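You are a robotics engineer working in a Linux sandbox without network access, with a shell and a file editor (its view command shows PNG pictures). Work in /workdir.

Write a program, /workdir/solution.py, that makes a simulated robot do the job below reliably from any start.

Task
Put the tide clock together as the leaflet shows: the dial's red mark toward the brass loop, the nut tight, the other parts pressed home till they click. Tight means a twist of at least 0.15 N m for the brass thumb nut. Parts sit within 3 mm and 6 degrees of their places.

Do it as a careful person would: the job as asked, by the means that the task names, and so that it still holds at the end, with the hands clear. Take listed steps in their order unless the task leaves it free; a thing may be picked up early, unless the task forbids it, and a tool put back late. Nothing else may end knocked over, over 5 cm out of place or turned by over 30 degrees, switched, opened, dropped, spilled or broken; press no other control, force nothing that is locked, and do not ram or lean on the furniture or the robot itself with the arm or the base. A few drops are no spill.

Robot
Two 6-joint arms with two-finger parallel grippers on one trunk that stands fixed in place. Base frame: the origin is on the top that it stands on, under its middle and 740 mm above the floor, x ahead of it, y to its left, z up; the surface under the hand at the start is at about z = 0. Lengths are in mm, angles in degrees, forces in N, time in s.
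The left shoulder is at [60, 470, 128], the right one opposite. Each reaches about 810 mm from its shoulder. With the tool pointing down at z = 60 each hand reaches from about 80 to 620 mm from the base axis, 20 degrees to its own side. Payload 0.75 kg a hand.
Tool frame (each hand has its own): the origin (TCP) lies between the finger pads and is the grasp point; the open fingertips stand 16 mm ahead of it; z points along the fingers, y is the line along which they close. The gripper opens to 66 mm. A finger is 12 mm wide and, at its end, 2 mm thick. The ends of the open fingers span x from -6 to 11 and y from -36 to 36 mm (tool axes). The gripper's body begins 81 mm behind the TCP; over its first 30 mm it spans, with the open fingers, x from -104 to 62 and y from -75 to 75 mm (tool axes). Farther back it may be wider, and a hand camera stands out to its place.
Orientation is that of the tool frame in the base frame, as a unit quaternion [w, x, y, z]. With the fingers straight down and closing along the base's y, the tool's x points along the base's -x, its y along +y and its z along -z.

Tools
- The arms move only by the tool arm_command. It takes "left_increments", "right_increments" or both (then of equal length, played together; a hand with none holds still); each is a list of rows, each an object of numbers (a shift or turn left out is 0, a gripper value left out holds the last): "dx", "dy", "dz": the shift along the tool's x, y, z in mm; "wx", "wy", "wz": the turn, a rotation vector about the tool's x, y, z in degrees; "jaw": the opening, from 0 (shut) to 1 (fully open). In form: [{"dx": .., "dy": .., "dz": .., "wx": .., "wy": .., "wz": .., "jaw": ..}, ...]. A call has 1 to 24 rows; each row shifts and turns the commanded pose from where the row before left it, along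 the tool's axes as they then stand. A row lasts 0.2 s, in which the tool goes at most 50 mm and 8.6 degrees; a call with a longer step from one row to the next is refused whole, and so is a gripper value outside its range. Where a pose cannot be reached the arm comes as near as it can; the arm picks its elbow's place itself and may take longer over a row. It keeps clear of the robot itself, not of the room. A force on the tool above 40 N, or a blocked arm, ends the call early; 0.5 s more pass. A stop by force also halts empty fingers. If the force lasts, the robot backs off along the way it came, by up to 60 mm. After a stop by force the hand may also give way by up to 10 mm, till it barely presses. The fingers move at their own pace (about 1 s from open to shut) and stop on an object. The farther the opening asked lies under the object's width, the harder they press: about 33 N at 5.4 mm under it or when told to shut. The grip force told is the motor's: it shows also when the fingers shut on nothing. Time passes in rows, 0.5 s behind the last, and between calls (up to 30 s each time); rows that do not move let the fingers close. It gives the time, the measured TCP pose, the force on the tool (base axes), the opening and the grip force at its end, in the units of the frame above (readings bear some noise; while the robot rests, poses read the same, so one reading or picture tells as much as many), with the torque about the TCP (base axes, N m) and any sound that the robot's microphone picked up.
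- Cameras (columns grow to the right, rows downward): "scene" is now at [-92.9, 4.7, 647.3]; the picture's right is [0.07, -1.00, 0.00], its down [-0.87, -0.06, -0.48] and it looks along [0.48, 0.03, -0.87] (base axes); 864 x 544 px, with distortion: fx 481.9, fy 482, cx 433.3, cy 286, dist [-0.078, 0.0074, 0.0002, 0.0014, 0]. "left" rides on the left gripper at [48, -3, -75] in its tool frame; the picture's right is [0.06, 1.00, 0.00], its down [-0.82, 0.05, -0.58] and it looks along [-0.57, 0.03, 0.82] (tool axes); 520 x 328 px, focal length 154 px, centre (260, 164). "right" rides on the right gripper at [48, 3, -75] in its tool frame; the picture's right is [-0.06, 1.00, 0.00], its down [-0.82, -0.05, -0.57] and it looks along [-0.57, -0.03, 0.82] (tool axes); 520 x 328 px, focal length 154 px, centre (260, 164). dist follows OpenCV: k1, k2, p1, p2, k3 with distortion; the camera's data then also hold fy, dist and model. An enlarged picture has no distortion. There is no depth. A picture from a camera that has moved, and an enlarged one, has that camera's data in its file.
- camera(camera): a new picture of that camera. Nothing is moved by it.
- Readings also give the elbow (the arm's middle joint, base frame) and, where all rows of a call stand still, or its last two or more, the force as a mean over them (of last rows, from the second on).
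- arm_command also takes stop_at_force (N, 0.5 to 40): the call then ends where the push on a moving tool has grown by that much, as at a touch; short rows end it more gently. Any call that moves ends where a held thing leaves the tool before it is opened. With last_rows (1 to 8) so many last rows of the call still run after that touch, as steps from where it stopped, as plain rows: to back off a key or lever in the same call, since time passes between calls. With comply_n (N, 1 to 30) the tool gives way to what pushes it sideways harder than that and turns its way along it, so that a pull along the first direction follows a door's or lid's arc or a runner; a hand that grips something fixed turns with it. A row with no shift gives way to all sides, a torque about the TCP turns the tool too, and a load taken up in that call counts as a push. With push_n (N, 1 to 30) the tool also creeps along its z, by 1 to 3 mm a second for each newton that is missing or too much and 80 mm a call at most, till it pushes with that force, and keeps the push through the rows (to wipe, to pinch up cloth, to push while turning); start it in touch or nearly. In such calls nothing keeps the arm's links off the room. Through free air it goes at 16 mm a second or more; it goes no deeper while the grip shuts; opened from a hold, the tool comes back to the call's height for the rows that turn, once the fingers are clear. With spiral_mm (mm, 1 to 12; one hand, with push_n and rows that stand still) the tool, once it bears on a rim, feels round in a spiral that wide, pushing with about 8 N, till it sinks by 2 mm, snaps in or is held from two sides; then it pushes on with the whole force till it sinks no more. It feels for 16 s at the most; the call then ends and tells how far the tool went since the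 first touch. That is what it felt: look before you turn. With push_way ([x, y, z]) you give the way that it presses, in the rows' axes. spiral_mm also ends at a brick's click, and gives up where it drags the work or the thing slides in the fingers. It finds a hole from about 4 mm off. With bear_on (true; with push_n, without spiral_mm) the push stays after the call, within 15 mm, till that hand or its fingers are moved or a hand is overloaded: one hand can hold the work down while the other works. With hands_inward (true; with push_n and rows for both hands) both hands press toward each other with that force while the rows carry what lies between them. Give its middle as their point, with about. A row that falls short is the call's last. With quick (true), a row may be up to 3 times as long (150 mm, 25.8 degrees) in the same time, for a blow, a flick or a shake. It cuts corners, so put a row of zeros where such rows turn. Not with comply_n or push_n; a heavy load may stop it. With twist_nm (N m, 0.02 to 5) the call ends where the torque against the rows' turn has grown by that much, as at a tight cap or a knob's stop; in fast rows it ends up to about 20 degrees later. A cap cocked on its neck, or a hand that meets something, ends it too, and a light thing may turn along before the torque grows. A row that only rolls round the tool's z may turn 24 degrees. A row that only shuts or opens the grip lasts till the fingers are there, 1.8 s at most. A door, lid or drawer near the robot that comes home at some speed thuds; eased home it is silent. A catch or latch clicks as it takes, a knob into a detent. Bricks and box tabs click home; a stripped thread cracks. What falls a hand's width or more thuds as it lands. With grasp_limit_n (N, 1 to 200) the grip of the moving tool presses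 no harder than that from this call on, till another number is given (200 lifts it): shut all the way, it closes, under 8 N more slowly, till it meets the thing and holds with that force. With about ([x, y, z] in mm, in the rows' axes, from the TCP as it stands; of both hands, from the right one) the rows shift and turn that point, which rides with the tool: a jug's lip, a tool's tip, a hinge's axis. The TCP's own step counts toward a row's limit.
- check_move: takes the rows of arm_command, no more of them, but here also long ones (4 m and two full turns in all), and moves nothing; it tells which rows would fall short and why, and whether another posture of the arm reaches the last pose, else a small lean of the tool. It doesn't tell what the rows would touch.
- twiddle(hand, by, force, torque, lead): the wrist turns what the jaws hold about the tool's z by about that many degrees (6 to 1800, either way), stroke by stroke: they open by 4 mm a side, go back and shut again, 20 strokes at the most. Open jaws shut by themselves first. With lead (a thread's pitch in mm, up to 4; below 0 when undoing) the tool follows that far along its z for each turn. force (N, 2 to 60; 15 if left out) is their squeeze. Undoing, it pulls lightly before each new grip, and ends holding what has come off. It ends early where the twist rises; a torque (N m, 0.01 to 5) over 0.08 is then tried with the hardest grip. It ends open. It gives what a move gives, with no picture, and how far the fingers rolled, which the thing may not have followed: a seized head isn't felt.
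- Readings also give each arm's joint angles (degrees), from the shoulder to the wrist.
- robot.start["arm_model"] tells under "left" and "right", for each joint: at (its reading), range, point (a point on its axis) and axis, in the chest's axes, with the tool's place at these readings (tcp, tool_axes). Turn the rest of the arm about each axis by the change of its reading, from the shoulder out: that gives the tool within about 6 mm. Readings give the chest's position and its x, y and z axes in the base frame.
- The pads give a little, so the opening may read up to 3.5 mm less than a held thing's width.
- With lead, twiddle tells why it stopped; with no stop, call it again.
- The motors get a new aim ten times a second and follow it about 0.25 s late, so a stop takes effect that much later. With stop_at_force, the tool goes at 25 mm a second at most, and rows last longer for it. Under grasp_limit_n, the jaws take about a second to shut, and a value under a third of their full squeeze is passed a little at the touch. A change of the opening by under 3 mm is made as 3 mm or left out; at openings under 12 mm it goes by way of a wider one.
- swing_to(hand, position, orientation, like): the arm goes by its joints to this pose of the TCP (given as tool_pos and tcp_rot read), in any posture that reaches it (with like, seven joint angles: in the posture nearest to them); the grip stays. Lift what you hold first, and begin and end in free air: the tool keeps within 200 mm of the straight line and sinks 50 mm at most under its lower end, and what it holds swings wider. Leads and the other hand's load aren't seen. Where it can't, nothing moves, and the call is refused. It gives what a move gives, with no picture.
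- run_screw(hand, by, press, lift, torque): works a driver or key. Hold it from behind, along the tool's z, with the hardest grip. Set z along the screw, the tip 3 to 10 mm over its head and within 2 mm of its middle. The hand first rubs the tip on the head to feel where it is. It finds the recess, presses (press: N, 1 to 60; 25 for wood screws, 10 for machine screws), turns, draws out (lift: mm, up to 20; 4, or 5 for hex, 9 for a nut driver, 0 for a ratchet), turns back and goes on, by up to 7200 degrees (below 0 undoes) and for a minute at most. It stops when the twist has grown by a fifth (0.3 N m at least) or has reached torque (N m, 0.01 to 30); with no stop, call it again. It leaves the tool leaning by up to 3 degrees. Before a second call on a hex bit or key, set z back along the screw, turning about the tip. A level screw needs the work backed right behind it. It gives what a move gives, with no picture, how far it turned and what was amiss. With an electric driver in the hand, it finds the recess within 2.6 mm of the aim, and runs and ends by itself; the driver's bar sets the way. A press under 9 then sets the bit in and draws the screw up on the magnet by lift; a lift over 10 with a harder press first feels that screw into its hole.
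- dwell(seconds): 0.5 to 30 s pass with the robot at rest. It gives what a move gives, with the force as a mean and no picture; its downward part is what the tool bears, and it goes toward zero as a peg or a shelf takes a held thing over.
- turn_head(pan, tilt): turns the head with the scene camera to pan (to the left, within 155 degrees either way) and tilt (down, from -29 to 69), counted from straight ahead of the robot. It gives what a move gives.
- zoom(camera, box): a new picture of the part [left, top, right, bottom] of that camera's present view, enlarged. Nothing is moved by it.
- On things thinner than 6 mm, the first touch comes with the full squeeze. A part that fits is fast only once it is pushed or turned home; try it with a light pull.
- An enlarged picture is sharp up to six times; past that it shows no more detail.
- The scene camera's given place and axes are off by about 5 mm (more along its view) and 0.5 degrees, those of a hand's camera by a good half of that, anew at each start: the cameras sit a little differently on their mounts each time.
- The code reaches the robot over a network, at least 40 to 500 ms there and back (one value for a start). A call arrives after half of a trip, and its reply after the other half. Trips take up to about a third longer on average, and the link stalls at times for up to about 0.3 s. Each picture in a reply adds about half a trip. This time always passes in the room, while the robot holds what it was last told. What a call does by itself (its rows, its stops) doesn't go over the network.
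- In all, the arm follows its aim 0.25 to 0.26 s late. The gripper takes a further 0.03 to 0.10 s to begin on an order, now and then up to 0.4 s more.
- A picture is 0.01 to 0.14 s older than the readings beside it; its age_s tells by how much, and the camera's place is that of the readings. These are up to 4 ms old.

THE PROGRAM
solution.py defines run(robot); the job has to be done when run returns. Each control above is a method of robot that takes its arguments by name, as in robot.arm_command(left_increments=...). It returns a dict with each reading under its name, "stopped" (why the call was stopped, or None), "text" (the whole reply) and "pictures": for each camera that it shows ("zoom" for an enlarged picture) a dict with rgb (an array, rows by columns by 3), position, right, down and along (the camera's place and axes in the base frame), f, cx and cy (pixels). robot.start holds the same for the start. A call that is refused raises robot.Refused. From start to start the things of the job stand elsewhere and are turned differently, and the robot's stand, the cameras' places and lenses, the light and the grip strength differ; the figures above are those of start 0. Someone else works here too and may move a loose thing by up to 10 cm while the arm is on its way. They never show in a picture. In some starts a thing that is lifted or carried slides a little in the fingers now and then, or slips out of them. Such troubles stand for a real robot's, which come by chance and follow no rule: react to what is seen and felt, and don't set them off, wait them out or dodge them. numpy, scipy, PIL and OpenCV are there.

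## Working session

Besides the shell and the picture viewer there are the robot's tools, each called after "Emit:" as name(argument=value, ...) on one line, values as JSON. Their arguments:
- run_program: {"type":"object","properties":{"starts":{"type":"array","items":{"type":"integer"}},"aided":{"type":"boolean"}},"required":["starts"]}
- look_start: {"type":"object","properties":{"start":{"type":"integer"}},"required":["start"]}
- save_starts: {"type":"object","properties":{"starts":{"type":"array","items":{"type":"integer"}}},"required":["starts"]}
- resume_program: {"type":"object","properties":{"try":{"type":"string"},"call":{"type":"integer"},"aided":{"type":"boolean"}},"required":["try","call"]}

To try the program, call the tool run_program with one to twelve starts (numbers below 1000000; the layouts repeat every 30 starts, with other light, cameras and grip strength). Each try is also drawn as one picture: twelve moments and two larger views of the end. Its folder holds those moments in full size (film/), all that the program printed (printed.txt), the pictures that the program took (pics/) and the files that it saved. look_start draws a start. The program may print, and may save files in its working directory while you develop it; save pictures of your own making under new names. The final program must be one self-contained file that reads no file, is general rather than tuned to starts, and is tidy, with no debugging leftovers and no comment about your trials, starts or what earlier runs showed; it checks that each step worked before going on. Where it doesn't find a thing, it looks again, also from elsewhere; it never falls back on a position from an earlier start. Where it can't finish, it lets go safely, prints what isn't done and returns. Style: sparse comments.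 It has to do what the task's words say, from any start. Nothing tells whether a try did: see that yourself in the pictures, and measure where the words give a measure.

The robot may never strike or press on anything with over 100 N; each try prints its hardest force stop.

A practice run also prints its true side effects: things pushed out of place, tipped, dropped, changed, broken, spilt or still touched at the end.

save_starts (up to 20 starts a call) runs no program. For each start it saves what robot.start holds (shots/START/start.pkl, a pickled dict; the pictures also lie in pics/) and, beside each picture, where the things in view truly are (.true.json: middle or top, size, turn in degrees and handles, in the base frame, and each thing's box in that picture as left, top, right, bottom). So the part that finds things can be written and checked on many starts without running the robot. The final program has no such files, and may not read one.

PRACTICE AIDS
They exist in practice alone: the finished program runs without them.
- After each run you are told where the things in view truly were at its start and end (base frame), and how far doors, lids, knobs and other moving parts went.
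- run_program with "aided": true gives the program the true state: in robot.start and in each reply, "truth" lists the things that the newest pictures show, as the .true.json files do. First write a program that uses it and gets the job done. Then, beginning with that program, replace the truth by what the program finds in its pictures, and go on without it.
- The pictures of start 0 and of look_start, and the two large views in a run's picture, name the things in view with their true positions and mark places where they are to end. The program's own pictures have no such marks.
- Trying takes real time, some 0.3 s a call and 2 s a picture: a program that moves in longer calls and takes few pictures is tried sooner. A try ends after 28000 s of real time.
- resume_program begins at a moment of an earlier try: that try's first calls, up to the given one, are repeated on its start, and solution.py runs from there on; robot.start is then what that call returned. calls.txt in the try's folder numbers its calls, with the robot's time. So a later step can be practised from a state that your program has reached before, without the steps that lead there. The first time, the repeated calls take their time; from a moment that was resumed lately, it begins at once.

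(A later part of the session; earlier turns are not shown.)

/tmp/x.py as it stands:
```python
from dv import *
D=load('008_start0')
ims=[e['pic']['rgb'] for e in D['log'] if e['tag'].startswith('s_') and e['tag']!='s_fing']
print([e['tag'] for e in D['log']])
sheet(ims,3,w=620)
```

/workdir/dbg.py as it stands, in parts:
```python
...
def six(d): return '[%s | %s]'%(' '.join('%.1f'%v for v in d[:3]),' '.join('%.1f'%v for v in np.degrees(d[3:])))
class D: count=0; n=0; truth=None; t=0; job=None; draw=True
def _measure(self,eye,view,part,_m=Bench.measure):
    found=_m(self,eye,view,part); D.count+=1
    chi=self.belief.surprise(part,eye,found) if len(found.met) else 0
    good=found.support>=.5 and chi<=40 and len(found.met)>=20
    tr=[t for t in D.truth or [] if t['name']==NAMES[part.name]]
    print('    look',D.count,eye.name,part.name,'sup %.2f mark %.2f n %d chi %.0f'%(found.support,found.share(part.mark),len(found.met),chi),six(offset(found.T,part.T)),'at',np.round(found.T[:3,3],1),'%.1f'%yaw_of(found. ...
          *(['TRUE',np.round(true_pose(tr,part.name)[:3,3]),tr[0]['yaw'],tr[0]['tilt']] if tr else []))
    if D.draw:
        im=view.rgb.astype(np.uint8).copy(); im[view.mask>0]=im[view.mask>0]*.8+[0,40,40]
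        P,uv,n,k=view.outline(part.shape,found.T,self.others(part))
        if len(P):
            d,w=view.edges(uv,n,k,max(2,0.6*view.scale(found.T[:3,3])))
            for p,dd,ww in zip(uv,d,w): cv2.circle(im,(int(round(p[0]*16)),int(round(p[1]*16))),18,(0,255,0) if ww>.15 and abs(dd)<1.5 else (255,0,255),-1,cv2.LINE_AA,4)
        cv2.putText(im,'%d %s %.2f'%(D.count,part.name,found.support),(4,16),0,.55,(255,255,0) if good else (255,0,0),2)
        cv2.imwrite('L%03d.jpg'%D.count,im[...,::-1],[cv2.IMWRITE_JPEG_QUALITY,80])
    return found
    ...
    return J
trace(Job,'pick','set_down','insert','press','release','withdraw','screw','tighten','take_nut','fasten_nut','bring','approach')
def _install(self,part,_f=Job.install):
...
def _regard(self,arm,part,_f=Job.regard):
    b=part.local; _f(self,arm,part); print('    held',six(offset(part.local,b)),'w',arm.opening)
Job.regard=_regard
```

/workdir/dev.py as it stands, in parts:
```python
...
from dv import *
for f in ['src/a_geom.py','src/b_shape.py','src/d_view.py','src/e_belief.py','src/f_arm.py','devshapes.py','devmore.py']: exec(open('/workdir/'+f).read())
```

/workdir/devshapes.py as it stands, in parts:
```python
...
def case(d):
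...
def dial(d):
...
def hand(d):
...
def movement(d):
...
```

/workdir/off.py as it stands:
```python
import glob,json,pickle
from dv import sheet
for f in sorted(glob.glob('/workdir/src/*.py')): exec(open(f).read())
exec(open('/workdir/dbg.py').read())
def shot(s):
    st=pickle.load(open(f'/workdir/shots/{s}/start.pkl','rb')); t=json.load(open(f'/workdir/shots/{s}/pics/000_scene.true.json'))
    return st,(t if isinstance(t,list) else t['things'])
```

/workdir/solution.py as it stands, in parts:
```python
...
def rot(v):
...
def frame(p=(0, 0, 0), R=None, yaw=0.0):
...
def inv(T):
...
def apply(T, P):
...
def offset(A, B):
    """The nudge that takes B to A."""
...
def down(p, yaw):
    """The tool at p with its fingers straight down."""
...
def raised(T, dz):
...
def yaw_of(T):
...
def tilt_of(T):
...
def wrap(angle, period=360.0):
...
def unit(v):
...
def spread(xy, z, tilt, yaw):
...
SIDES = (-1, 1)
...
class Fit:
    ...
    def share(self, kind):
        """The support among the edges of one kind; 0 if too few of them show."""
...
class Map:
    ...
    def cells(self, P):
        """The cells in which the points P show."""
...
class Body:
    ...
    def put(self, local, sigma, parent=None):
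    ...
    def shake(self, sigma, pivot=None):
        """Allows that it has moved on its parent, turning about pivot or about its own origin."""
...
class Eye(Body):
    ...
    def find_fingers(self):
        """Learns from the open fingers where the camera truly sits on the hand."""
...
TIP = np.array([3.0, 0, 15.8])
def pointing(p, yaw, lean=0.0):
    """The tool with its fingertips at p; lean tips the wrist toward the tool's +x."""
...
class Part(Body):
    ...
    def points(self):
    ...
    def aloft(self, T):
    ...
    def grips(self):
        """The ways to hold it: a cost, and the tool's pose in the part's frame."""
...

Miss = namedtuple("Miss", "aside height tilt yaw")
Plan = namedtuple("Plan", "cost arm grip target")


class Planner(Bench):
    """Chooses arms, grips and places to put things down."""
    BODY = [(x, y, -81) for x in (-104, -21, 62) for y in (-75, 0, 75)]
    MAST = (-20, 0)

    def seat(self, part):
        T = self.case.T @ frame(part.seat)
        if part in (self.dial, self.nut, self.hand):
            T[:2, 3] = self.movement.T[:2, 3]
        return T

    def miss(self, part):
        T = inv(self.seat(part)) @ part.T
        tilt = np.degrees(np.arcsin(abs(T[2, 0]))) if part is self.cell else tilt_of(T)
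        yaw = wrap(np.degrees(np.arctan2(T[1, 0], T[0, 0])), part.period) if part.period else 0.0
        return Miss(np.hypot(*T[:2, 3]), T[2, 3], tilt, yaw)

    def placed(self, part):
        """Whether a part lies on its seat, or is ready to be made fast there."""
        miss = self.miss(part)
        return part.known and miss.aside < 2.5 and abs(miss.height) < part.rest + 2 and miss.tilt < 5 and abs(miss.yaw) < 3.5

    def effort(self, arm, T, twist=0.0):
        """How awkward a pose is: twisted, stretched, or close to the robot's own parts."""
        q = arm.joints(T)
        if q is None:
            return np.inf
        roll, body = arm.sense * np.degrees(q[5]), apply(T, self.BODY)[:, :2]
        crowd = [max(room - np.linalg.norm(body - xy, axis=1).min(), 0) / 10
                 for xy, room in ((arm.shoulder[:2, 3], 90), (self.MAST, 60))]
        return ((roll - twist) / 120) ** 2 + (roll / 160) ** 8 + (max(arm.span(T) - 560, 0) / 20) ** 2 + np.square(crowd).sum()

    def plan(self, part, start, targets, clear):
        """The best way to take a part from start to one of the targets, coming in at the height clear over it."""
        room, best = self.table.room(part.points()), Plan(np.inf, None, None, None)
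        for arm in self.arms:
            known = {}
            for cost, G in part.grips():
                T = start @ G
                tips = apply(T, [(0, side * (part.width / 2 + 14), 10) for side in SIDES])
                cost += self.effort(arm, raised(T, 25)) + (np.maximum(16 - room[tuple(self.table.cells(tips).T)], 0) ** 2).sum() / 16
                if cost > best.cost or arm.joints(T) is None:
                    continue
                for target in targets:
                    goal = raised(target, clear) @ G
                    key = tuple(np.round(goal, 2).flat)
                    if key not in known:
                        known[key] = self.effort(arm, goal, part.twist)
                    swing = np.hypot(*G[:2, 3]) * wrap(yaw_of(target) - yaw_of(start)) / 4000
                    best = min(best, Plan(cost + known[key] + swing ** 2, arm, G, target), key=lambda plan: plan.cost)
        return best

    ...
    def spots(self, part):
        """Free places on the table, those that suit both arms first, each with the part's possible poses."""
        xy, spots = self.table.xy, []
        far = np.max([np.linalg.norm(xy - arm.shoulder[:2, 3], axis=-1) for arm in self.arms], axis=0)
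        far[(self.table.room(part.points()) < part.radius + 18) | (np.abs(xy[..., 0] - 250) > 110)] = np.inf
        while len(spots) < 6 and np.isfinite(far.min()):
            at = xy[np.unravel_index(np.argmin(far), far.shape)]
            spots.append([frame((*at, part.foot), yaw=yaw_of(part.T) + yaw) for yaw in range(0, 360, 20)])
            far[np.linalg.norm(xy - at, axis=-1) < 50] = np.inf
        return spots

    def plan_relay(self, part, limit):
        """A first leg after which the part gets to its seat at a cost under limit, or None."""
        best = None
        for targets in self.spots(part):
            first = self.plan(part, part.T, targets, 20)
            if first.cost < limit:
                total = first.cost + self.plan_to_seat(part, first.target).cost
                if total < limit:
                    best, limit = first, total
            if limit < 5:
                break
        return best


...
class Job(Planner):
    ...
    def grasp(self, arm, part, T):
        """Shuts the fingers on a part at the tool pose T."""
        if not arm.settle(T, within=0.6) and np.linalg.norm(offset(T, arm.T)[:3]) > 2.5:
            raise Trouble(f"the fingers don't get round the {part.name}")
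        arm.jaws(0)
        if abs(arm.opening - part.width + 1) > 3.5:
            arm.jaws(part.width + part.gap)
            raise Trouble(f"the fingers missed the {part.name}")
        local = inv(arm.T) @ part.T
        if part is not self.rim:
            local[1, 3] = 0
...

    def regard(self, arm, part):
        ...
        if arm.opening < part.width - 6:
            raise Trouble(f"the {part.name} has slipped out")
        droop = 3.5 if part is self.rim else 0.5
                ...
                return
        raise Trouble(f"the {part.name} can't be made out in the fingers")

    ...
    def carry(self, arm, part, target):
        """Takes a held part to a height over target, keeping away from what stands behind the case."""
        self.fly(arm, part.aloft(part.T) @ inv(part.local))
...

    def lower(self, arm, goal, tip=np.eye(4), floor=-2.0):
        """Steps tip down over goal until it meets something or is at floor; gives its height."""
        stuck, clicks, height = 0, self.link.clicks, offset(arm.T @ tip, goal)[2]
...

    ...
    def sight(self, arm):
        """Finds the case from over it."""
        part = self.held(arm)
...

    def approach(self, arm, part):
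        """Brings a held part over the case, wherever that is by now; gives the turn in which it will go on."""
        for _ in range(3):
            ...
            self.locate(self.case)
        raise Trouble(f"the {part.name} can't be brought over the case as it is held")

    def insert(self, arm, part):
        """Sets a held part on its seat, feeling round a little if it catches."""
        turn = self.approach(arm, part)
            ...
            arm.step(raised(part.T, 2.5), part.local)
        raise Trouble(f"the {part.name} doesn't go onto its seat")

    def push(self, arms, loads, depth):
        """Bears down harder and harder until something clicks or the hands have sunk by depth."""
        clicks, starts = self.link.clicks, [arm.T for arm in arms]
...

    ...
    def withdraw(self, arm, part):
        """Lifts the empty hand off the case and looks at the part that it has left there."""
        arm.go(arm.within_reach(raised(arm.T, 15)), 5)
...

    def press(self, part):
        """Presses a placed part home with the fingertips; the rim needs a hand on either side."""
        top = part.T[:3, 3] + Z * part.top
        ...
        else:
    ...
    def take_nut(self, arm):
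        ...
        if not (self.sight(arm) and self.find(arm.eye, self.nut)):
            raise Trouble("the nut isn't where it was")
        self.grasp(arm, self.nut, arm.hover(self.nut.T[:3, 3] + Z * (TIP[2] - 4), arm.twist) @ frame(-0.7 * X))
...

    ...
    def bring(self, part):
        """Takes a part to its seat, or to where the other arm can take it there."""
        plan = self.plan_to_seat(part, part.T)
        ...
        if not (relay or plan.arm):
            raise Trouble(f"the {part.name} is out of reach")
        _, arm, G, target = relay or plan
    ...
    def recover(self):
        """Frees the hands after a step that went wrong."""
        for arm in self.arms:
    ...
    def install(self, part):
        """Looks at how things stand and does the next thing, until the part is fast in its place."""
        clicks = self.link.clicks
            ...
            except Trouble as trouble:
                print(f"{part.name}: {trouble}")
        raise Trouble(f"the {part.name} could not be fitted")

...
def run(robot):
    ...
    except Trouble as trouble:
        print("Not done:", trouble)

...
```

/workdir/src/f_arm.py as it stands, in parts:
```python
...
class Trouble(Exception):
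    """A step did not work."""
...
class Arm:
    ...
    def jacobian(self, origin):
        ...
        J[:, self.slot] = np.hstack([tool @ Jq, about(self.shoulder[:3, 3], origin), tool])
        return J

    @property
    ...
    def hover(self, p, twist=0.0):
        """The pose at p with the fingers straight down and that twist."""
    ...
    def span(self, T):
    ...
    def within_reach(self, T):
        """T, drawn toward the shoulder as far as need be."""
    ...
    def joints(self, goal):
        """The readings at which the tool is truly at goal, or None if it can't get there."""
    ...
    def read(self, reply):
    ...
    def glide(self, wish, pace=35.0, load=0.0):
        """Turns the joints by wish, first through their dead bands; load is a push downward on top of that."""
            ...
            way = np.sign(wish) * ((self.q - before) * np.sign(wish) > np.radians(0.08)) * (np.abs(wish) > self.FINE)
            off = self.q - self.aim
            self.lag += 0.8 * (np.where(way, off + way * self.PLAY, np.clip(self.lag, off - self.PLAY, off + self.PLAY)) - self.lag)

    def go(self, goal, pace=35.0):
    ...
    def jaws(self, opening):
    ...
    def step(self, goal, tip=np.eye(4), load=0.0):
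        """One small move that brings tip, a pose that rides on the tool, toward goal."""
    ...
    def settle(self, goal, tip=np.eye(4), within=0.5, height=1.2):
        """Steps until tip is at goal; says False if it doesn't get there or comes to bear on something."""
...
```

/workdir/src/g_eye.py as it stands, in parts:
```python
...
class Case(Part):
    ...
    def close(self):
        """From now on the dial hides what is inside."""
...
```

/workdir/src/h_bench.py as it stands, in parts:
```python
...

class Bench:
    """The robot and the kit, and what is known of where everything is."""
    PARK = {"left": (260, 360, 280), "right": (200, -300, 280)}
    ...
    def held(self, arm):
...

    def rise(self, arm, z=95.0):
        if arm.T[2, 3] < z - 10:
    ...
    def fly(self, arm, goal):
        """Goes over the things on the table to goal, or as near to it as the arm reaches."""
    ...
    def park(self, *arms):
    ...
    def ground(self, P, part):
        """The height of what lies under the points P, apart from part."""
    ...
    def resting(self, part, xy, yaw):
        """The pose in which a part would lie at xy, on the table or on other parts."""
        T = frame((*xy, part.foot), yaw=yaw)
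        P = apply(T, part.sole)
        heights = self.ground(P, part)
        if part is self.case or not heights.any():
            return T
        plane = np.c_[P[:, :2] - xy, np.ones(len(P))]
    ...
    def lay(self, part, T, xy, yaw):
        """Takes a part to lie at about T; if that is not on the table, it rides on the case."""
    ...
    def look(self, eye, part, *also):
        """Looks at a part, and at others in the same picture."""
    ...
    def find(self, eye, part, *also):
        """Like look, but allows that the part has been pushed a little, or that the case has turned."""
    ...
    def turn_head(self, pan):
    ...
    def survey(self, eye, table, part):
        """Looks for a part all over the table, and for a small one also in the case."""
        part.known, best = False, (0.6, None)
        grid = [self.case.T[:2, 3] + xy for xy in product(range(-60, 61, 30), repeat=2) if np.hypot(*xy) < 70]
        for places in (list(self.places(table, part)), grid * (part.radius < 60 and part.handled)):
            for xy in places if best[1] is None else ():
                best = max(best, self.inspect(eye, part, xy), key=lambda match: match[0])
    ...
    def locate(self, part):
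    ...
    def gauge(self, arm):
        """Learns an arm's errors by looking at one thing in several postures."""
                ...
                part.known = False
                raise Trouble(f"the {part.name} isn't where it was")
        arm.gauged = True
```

```bash
cd /workdir && python3 - <<'EOF'
import re
p='src/h_bench.py'; s=open(p).read()
s=s.replace('''class Bench:
    """The robot and the kit, and what is known of where everything is."""''','''Miss = namedtuple("Miss", "aside height tilt yaw")


class Bench:
    """The robot and the kit, and what is known of where everything is."""''')
s=s.replace('''    def rise(self, arm, z=95.0):''','''    def seat(self, part):
        T = self.case.T @ frame(part.seat)
        if part in (self.dial, self.nut, self.hand):
            T[:2, 3] = self.movement.T[:2, 3]
        return T

    def miss(self, part):
        T = inv(self.seat(part)) @ part.T
        tilt = np.degrees(np.arcsin(abs(T[2, 0]))) if part is self.cell else tilt_of(T)
        yaw = wrap(np.degrees(np.arctan2(T[1, 0], T[0, 0])), part.period) if part.period else 0.0
        return Miss(np.hypot(*T[:2, 3]), T[2, 3], tilt, yaw)

    def placed(self, part):
        """Whether a part lies on its seat, or is ready to be made fast there."""
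        miss = self.miss(part)
        return part.known and miss.aside < 2.5 and abs(miss.height) < part.rest + 2 and miss.tilt < 5 and abs(miss.yaw) < 3.5

    def rise(self, arm, z=95.0):''')
s=s.replace('''        T = frame((*xy, part.foot), yaw=yaw)
        P = apply(T, part.sole)
''','''        T = frame((*xy, part.foot), yaw=yaw)
        if part.handled and np.linalg.norm(xy - self.seat(part)[:2, 3]) < 4:
            return frame((*xy, self.seat(part)[2, 3] + part.rest), yaw=yaw)
        P = apply(T, part.sole)
''')
s=s.replace('''        grid = [self.case.T[:2, 3] + xy for xy in product(range(-60, 61, 30), repeat=2) if np.hypot(*xy) < 70]
        for places in (list(self.places(table, part)), grid * (part.radius < 60 and part.handled)):
''','''        seat = [self.seat(part)[:2, 3]] if part.handled else []
        grid = [self.case.T[:2, 3] + xy for xy in product(range(-60, 61, 30), repeat=2) if 0 < np.hypot(*xy) < 70]
        for places in (list(self.places(table, part)) + seat, grid * (part.radius < 60 and part.handled)):
''')
open(p,'w').write(s)
p='src/f_arm.py'; s=open(p).read()
s=s.replace('''            off = self.q - self.aim
''','''            off = np.clip(self.q - self.aim, -0.05, 0.05)
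''')
open(p,'w').write(s)
EOF
cat > src/i_job.py <<'EOF'


# ---------------------------------------------------------------- planning

Plan = namedtuple("Plan", "cost arm grip target")


class Planner(Bench):
    """Chooses arms, grips and places to put things down."""
    BODY = [(x, y, -81) for x in (-104, -21, 62) for y in (-75, 0, 75)]
    MAST = (-20, 0)
    room = None

    def effort(self, arm, T, twist=0.0):
        """How awkward a pose is: twisted, stretched, or close to the robot's own parts."""
        q = arm.joints(T)
        if q is None:
            return np.inf
        roll, body = arm.sense * np.degrees(q[5]), apply(T, self.BODY)[:, :2]
        crowd = [max(room - np.linalg.norm(body - xy, axis=1).min(), 0) / 10
                 for xy, room in ((arm.shoulder[:2, 3], 90), (self.MAST, 60))]
        return ((roll - twist) / 120) ** 2 + (roll / 160) ** 8 + (max(arm.span(T) - 560, 0) / 20) ** 2 + np.square(crowd).sum()

    def cramp(self, part, T):
        """How little room the open fingers have round a part, with the tool at T."""
        fingers = apply(T, [(x, side * (part.width / 2 + y), z) for side in SIDES for x in (-3, 9)
                            for y, z in ((1, 15), (part.gap / 2 + 3, 15), (part.gap / 2 + 10, 0), (part.gap / 2 + 17, -15))])
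        cost = 2 * max((self.ground(fingers, part) - fingers[:, 2]).max(), 0)
        if T[2, 3] < 25:
            tips = apply(T, [(0, side * (part.width / 2 + 14), 10) for side in SIDES])
            cost += (np.maximum(16 - self.room[tuple(self.table.cells(tips).T)], 0) ** 2).sum() / 16
        return cost

    def swing(self, G, start, target):
        """The cost of turning a part that is held off its middle."""
        return (np.hypot(*G[:2, 3]) * wrap(yaw_of(target) - yaw_of(start)) / 4000) ** 2

    def plan(self, part, start, targets, clear):
        """The best way to take a part from start to one of the targets, coming in at the height clear over it."""
        best = Plan(np.inf, None, None, None)
        for arm in self.arms:
            known = {}
            for cost, G in part.grips():
                cost += self.effort(arm, raised(start @ G, 25)) + self.cramp(part, start @ G)
                if cost > best.cost or arm.joints(start @ G) is None:
                    continue
                for target in targets:
                    goal = raised(target, clear) @ G
                    key = tuple(np.round(goal, 2).flat)
                    if key not in known:
                        known[key] = self.effort(arm, goal, part.twist)
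                    plan = Plan(cost + known[key] + self.swing(G, start, target), arm, G, target)
                    best = min(best, plan, key=lambda plan: plan.cost)
        return best

    def plan_to_seat(self, part, start):
        return self.plan(part, start, [self.seat(part) @ turn for turn in part.turns()], part.gates[0] + 6)

    def spots(self, part):
        """Free places on the table, those that suit both arms first, each with the part's possible poses."""
        xy, spots = self.table.xy, []
        room = np.min([self.room * (np.abs(xy[..., 0] - 250) < 110)]
                      + [np.linalg.norm(xy - other.T[:2, 3], axis=-1) - other.radius
                         for other in self.parts if other is not part and other.known and not other.parent], axis=0)
        far = np.max([np.linalg.norm(xy - arm.shoulder[:2, 3], axis=-1) for arm in self.arms], axis=0)
        far[room < min(part.radius + 18, room.max())] = np.inf
        while len(spots) < 6 and np.isfinite(far.min()):
            at = xy[np.unravel_index(np.argmin(far), far.shape)]
            spots.append([frame((*at, part.foot), yaw=yaw_of(part.T) + yaw) for yaw in range(0, 360, 20)])
            far[np.linalg.norm(xy - at, axis=-1) < 50] = np.inf
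        return spots

    def plan_relay(self, part, limit):
        """A first leg after which the part gets to its seat at a cost under limit, or None."""
        best = None
        for targets in self.spots(part):
            first = self.plan(part, part.T, targets, 20)
            if first.cost < limit:
                total = first.cost + self.plan_to_seat(part, first.target).cost
                if total < limit:
                    best, limit = first, total
            if limit < 5:
                break
        return best


# ---------------------------------------------------------------- handling

class Handler(Planner):
    """Picks parts up, carries them and sets them down."""
    WAIT = {"left": (230, 400, 115), "right": (200, -280, 115)}
    PINCH = np.array([0, 0, 10.0])

    def grasp(self, arm, part, T):
        """Shuts the fingers on a part at the tool pose T."""
        if not arm.settle(T, within=0.6) and np.linalg.norm(offset(T, arm.T)[:3]) > 2.5:
            raise Trouble(f"the fingers don't get round the {part.name}")
        arm.jaws(0)
        if abs(arm.opening - part.width + 1) > 3.5:
            arm.jaws(part.width + part.gap)
            raise Trouble(f"the fingers missed the {part.name}")
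        local = inv(arm.T) @ part.T
        if part is not self.rim:
            local[1, 3] = 0
        droop = frame(self.PINCH, rot(X * np.radians(part.droop) * np.sign(local[1, 3]))) @ frame(-self.PINCH)
        part.put(droop @ local, spread(0.6, 0.6, 0.05, 0.01), arm)
        part.shake(np.r_[0, 0, 0, np.radians(part.wobble) * 1.8], self.PINCH)
        part.handled = True

    def regard(self, arm, part):
        """Finds how a held part lies in the fingers now; says False if it can't be made out."""
        if arm.opening < part.width - 6:
            raise Trouble(f"the {part.name} has slipped out")
        for shift, turns in ((0.4, part.wobble), (3.0, (3, 8, 3))):
            part.shake(np.r_[shift, 0.15, shift, np.radians(turns)], self.PINCH)
            if any([self.look(eye, part) for eye in [self.scene] * (part is self.rim) + [arm.eye]]):
                return True
        return False

    def pick(self, arm, part, G):
        self.park(*[other for other in self.arms if other is not arm])
        if not arm.gauged:
            self.gauge(arm)
        self.fly(arm, part.aloft(part.T) @ G)
        for height, pace in ((24, 25), (13 if part.parent else 5, 10)):
            if not self.find(arm.eye, part):
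                part.known = False
                raise Trouble(f"the {part.name} isn't where it was")
            if height == 24:
                arm.jaws(part.width + (part.gap if part.parent else 16))
            arm.go(raised(part.T @ G, height), pace)
        if part.parent:
            arm.settle(raised(part.T @ G, 13), within=0.8)
            self.lower(arm, part.T @ G, floor=0.0)
        else:
            arm.step(raised(part.T @ G, 2))
        lift = part.gates[0] + 4 if part.parent else 25
        self.grasp(arm, part, part.T @ G)
        arm.go(arm.within_reach(raised(arm.T, lift)), 10)
        if not self.regard(arm, part):
            raise Trouble(f"the {part.name} can't be made out in the fingers")

    def carry(self, arm, part, target):
        """Takes a held part to a height over target, keeping away from what stands behind the case."""
        self.fly(arm, part.aloft(part.T) @ inv(part.local))
        beyond = part.T[0, 3] - self.case.T[0, 3]
        if beyond > 20:
            self.fly(arm, frame(-X * beyond) @ arm.T)
        self.fly(arm, part.aloft(target) @ inv(part.local))

    def lower(self, arm, goal, tip=np.eye(4), floor=-2.0):
        """Steps tip down over goal until it meets something or is at floor; gives its height."""
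        stuck, clicks, height = 0, self.link.clicks, offset(arm.T @ tip, goal)[2]
        for _ in range(40):
            if stuck == 2 or height < floor + 0.8 or self.link.clicks > clicks:
                break
            arm.step(raised(goal, max(height - 2.5, floor)), tip)
            before, height = height, offset(arm.T @ tip, goal)[2]
            stuck = stuck + 1 if arm.force[2] > 3.5 and before - height < 0.5 else 0
        return height

    def set_down(self, arm, part, target):
        self.carry(arm, part, target)
        clear = 7 if self.regard(arm, part) else 15
        arm.go(raised(target, clear) @ inv(part.local), 15)
        self.lower(arm, target, part.local, 6 - clear)
        T = frame((*part.T[:2, 3], 0), yaw=np.degrees(np.arctan2(part.T[1, 0], part.T[0, 0])))
        arm.jaws(part.width + part.gap)
        self.lay(part, T, 2, 2)
        arm.go(arm.within_reach(raised(arm.T, 20)), 8)

    def sight(self, arm):
        """Finds the case from over it."""
        self.case.shake(spread(0.3, 0, 0, 0.3))
        if self.held(arm) is self.dial:
            return self.find(self.scene, self.case, self.dial)
        marks = [self.dial, self.case] if self.dial.fast else [self.case] + [self.movement] * self.movement.fast
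        return self.find(arm.eye, *marks) or self.find(self.scene, self.case)

    def approach(self, arm, part):
        """Brings a held part over the case, wherever that is by now; gives the turn in which it will go on."""
        for _ in range(3):
            targets = [self.seat(part) @ turn for turn in part.turns()]
            costs = [self.effort(arm, raised(T, part.gates[0] + 2) @ inv(part.local), part.twist)
                     + self.swing(part.local, part.T, T) for T in targets]
            if not np.isfinite(min(costs)):
                break
            self.carry(arm, part, targets[np.argmin(costs)])
            if self.sight(arm):
                return part.turns()[np.argmin(costs)]
            self.fly(arm, arm.hover(self.WAIT[arm.side], arm.twist))
            self.locate(self.case)
        raise Trouble(f"the {part.name} can't be brought over the case as it is held")

    def insert(self, arm, part):
        """Sets a held part on its seat, feeling round a little if it catches."""
        turn, gates = self.approach(arm, part), part.gates
        self.regard(arm, part)
        arm.go(arm.within_reach(raised(self.seat(part) @ turn, gates[0] + 5) @ inv(part.local)), 20)
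        for k in range(8):
            if not (self.sight(arm) and self.regard(arm, part)):
                raise Trouble(f"the case or the {part.name} can't be made out")
            aside = 0.45 * k ** 0.5 * (k > 1) * np.array([np.cos(2.4 * k), np.sin(2.4 * k), 0])
            goal = frame(aside) @ self.seat(part) @ turn
            for gate, floor in zip(gates, gates[1:] + (-2,)):
                arm.settle(raised(goal, gate), part.local)
                height = self.lower(arm, goal, part.local, floor)
                if height > max(floor, part.rest) + 1.4 and not self.link.clicks:
                    break
            else:
                return
            gates = (height + 2.5,) + tuple(gate for gate in part.gates if gate < height - 2)
            arm.glide(np.zeros(6))
            arm.step(raised(part.T, 2.5), part.local)
        raise Trouble(f"the {part.name} doesn't go onto its seat")

    def mount(self, part, height, doubt):
        """Takes a part to lie in the case at a height over its seat."""
        T = inv(self.case.T) @ part.T
        local = frame((*T[:2, 3], part.seat[2] + height), yaw=np.degrees(np.arctan2(T[1, 0], T[0, 0])))
        part.put(local, spread(0.8, doubt, doubt, 1.5 if part.period else 0.01), self.case)

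    def release(self, arm, part):
        """Lets go of a part on its seat."""
        height = np.clip(self.miss(part).height, 0, part.rest)
        self.mount(part, *((0, 0.15) if self.link.clicks or not part.rest else (height, 1)))
        arm.glide(np.zeros(6))
        arm.jaws(part.width + part.gap)
        self.case.shake(spread(1.2, 0, 0, 1))

    def withdraw(self, arm, part):
        """Lifts the empty hand off the case and looks at the part that it has left there."""
        arm.go(arm.within_reach(raised(arm.T, 15)), 5)
        self.rise(arm, 100)
        arm.jaws(arm.JAW)
        if self.find(arm.eye, self.case) and not self.find(arm.eye, part):
            part.known = bool(self.link.clicks) or part is self.nut

    def recover(self):
        """Frees the hands after a step that went wrong."""
        for arm in self.arms:
            part = self.held(arm)
            if part and (self.link.clicks or self.placed(part)):
                self.release(arm, part)
                self.withdraw(arm, part)
            elif part and arm.opening < part.width - 6:
                part.put(part.T, spread(1, 1, 1, 1))
                part.known = False
            elif part:
                arm.go(arm.within_reach(raised(arm.T, max(part.carry - part.T[2, 3], 0))), 8)
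                targets = [target for spot in self.spots(part) for target in spot]
                self.set_down(arm, part, min(targets, key=lambda T: self.swing(part.local, part.T, T)
                                             + self.effort(arm, raised(T, 20) @ inv(part.local))))


# ---------------------------------------------------------------- the job

class Job(Handler):
    WOUND = 160.0
    idle = (0.05,)

    def push(self, arms, loads, depth):
        """Bears down harder and harder until something clicks or the hands have sunk by depth."""
        starts = [arm.T for arm in arms]
        for load, (arm, start) in product(loads, zip(arms, starts)):
            sunk = start[2, 3] - arm.T[2, 3]
            if self.link.clicks or sunk > depth:
                break
            arm.step(raised(start, -sunk - 0.7), load=load)

    def press(self, part):
        """Presses a placed part home with the fingertips; the rim needs a hand on either side."""
        top = part.T[:3, 3] + Z * part.top
        if part is self.rim:
            ways = [unit((arm.shoulder[:3, 3] - top) * (1, 1, 0)) for arm in self.arms]
            way = unit(ways[0] - ways[1])
            hands = [(arm, pointing(top + 75 * out, np.degrees(np.arctan2(-out[1], -out[0])), 28))
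                     for arm, out in ((self.right, -way), (self.left, way))]
        else:
            hands = [min(((arm, pointing(top, yaw_of(self.case.T) + yaw, lean)) for arm in self.arms
                          for yaw in range(0, 360, 90) for lean in part.leans),
                         key=lambda hand: self.effort(hand[0], raised(hand[1], 30)) + (180 - tilt_of(hand[1])) / 10)]
        arms = [arm for arm, _ in hands]
        for arm in arms:
            if not arm.gauged:
                self.gauge(arm)
                self.park(arm)
        for arm, T in hands:
            self.fly(arm, raised(T, 45))
            if not (self.sight(arm) and self.find(arm.eye, part)):
                raise Trouble(f"the {part.name} isn't where it was")
            T[:3, 3] += part.T[:3, 3] + Z * part.top - top
            arm.jaws(26 if part is self.movement else 0)
            arm.go(raised(T, 9), 10)
            arm.settle(raised(T, 3.5), within=0.7)
        for height, (arm, T) in product((1.5, 0, -1), hands):
            arm.step(raised(T, height))
        self.push(arms, np.arange(5, 22, 3) if part is self.rim else np.arange(6, 31, 4), part.rest + 3)
        self.mount(part, *((0, 0.15) if self.link.clicks else (part.rest / 2, 1 + part.rest / 2)))
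        for arm in arms:
            arm.glide(np.zeros(6))
        for arm in arms:
            arm.go(arm.within_reach(raised(arm.T, 20)), 8)
        self.park(*arms[:-1])
        self.withdraw(arms[-1], part)

    def take_nut(self, arm):
        """Winds the open hand back, notes the torque of the bare wrist, and grips the nut on the spindle."""
        arm.roll(-self.WOUND - 10 - arm.twist)
        for _ in range(2):
            arm.roll(4)
            self.idle += (arm.roll_torque,)
        if not (self.sight(arm) and self.find(arm.eye, self.nut)):
            raise Trouble("the nut isn't where it was")
        self.grasp(arm, self.nut, arm.hover(self.nut.T[:3, 3] + Z * (TIP[2] - 4), arm.twist) @ frame(-0.7 * X))

    def stroke(self, arm, height):
        """Turns the held nut, in small steps near the dial, and bears on it so that the case stands still."""
        arm.glide(np.zeros(6), load=12)
        top, twists = arm.T[2, 3], [0.0] * 8
        arm.roll(np.clip((height - 0.6) / self.nut.pitch * 360, 0, self.WOUND - arm.twist))
        while arm.twist < self.WOUND - 5 and top - arm.T[2, 3] < 3 and not self.nut.fast:
            arm.roll(4 if max(twists[-2:]) > 0.09 else 10)
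            twists.append(arm.roll_torque - np.mean(self.idle))
            self.nut.fast = any(np.mean(twists[-n:]) > tight for n, tight in ((1, 0.3), (2, 0.21), (8, 0.17)))

    def screw(self, arm):
        """Runs the held nut down until it is tight."""
        nut = self.nut
        for _ in range(14):
            height, start = min(self.miss(nut).height, nut.rest), arm.twist
            if np.hypot(*nut.local[:2, 3]) < 2.2 and tilt_of(arm.T) > 176:
                self.stroke(arm, height)
            height = 0 if nut.fast else max(height - (arm.twist - start) / 360 * nut.pitch, 0)
            self.release(arm, nut)
            nut.put(inv(self.case.T) @ raised(self.seat(nut), height), spread(0.3, 0.3, 0.2, 0.01), self.case)
            self.dial.shake(spread(0.1, 0, 0, 1))
            if nut.fast:
                return self.withdraw(arm, self.dial)
            self.take_nut(arm)
        raise Trouble("the nut doesn't get tight")

    def fasten_nut(self):
        """Takes hold of a nut that is on the spindle already, and screws it down."""
        over = self.nut.T[:3, 3] + Z * 45
        arm = min(self.arms, key=lambda arm: self.effort(arm, arm.hover(over)))
        if not arm.gauged:
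            self.gauge(arm)
        self.fly(arm, arm.hover(over + Z * 8, -self.WOUND))
        if not (self.sight(arm) and self.find(arm.eye, self.nut)):
            raise Trouble("the nut isn't where it was")
        arm.jaws(self.nut.width + self.nut.gap)
        arm.go(arm.hover(self.nut.T[:3, 3] + Z * (TIP[2] + 2), -self.WOUND), 10)
        self.take_nut(arm)
        self.screw(arm)

    def bring(self, part):
        """Takes a part to its seat, or to where the other arm can take it there."""
        self.room = self.table.room(part.points())
        plan = self.plan_to_seat(part, part.T)
        relay = self.plan_relay(part, plan.cost - 6) if plan.cost > 9 else None
        if not (relay or plan.arm):
            raise Trouble(f"the {part.name} is out of reach")
        _, arm, G, target = relay or plan
        self.pick(arm, part, G)
        if relay:
            return self.set_down(arm, part, target)
        self.insert(arm, part)
        if part is self.nut:
            return self.screw(arm)
        if part.clicks and part is not self.rim:
            self.push([arm], (5, 10, 14, 18, 21), self.miss(part).height + 1.5)
        self.release(arm, part)
        self.withdraw(arm, part)

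    def install(self, part):
        """Looks at how things stand and does the next thing, until the part is fast in its place."""
        self.link.clicks = presses = 0
        for _ in range(12):
            try:
                self.recover()
                self.park(*self.arms)
                self.turn_head(self.pan)
                self.locate(self.case)
                if not (part.known and part.parent):
                    self.locate(part)
                ready = part.parent is self.case and self.placed(part)
                if part.fast or (self.link.clicks if part.clicks else ready and part is self.dial):
                    part.fast = True
                    return
                if not ready or presses == 2:
                    presses = 0
                    self.bring(part)
                elif part is self.nut:
                    self.fasten_nut()
                else:
                    presses += 1
                    self.press(part)
            except Trouble as trouble:
                print(f"{part.name}: {trouble}")
        raise Trouble(f"the {part.name} could not be fitted")

    def prepare(self):
        self.park(*self.arms)
        for arm in self.arms:
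            arm.eye.find_fingers()
        self.turn_head(self.PANS[0])
        for part in (self.case, self.dial, self.rim, self.movement, self.cell, self.hand, self.nut):
            self.survey(self.scene, self.table, part)

    def assemble(self):
        for part in self.parts[1:]:
            if not part.fast:
                self.install(part)
            if part is self.dial:
                self.case.close()

    def leave(self):
        """Frees and parks the hands, and tells how the job stands."""
        for _ in range(3):
            try:
                self.recover()
                self.park(*self.arms)
                break
            except Trouble as trouble:
                print(trouble)
        undone = [part.name for part in self.parts[1:] if not (part.fast and self.placed(part))]
        print("Not done: " + ", ".join(undone) if undone else "The clock is together.")


def run(robot):
    job = Job(robot)
    try:
        job.prepare()
        job.assemble()
    except Trouble as trouble:
        print(trouble)
    job.leave()
EOF
python3 - <<'EOF'
p='/workdir/dbg.py'; s=open(p).read()
s=s.replace("    good=found.support>=.5 and chi<=40 and len(found.met)>=20\n","    good=found.support>=.5 and chi<=40 and len(found.met)>=20 and found.share(part.mark,1)>=.25\n")
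s=s.replace("found.share(part.mark),len","found.share(part.mark,-1),len")
s=s.replace("    return J\ntrace(Job,","    if J.dial.fast: J.case.close()\n    return J\ntrace(Job,")
s=s.replace("'screw','tighten','take_nut'","'screw','stroke','take_nut'")
s=s.replace("b=part.local; _f(self,arm,part); print('    held',six(offset(part.local,b)),'w',arm.opening)","b=part.local; r=_f(self,arm,part); print('    held',r,six(offset(part.local,b)),'w',arm.opening); return r")
s+='''
def _leave(self,_f=Job.leave):
    _f(self)
    for p in self.parts[1:]: print('  FINAL',p.name,p.fast,np.array(self.miss(p)))
    print('  FINAL calls',D.n,'t %.0f'%D.t,'real %.0f'%(time.time()-T0))
Job.leave=_leave
'''
open(p,'w').write(s)
EOF
cd /workdir && python3 build.py dbg.py && python3 -c "
exec(open('/workdir/solution.py').read())
print('ok')"; ls; cat build.py; ls shots
```

```text
ok
build.py
dbg.py
dev.py
devmore.py
devshapes.py
dim.pkl
dv.py
e1.py
fits0.pkl
fits1.pkl
fits2.pkl
h9.py
kin.py
lib0.py
mont.py
obs9.pkl
off.py
old
pics
plot.py
runs
s.sh
shots
solution.py
src
start0
tune.py
v
x.py
import sys,glob
s=''.join(open(f).read() for f in sorted(glob.glob('/workdir/src/*.py')))
for f in sys.argv[1:]: s+='\n\n'+open(f).read()
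open('/workdir/solution.py','w').write(s); compile(s,'s','exec')
0
1
10
11
12
13
14
15
16
17
18
19
2
3
4
5
6
7
8
9
```

```bash
cd /workdir && sed -i 's/part.known = bool(self.link.clicks) or part is self.nut/part.known = part.fast or self.link.clicks > 0 or part is self.nut/' src/i_job.py && cat x.py | head -40; ls old old/* | head -60
```

```text
from off import *
for s in range(20):
    st,t=shot(s); v=View(st['pictures']['scene']); m=Map(v); out=[]; B=Belief(); taken=[]
    for K in (Case,Dial,Rim,Movement,Cell,Hand,Nut):
        p=K(B); c=m.candidates(p.rings,taken); T=true_pose(t,p.name); p.lay(T,1,1); taken.append(p.points())
        d=[np.hypot(*(m.point(xy,p.level)-T[:3,3])[:2]) for xy in c]; k=int(np.argmin(d)) if d else -1
        out.append('%s #%d %2.0f'%(p.name[:4],k,d[k] if d else 99))
    print('%2d'%s,' | '.join(out))
old/dbg.py
old/e1.py
old/e10.py
old/e2.py
old/e3.py
old/e4.py
old/e5.py
old/e6.py
old/e7.py
old/e8.py
old/e9.py
old/h9.py
old/h_job_v0.py
old/t1.py
old/t2.py
old/t3.py
old/t4.py
old/t5.py
old/t6.py
old/t7.py
old/t8.py
old/x2.py
old/x3.py

old:
dbg.py
e1.py
e10.py
e2.py
e3.py
e4.py
e5.py
e6.py
e7.py
e8.py
e9.py
h9.py
h_job_v0.py
src_v1
src_v2
t1.py
t2.py
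t3.py
t4.py
t5.py
t6.py
t7.py
t8.py
x2.py
x3.py

old/src_v1:
a_geom.py
b_shape.py
c_parts.py
d_view.py
d_wmap.py
e_belief.py
f_arm.py
g_eye.py
```

```bash
cd /workdir && python3 build.py dbg.py && (python3 -m pyflakes solution.py 2>&1 | head; python3 -m pylint --version 2>&1 | head -1)
```

```text
python3.13: No module named pyflakes
python3.13: No module named pylint
```

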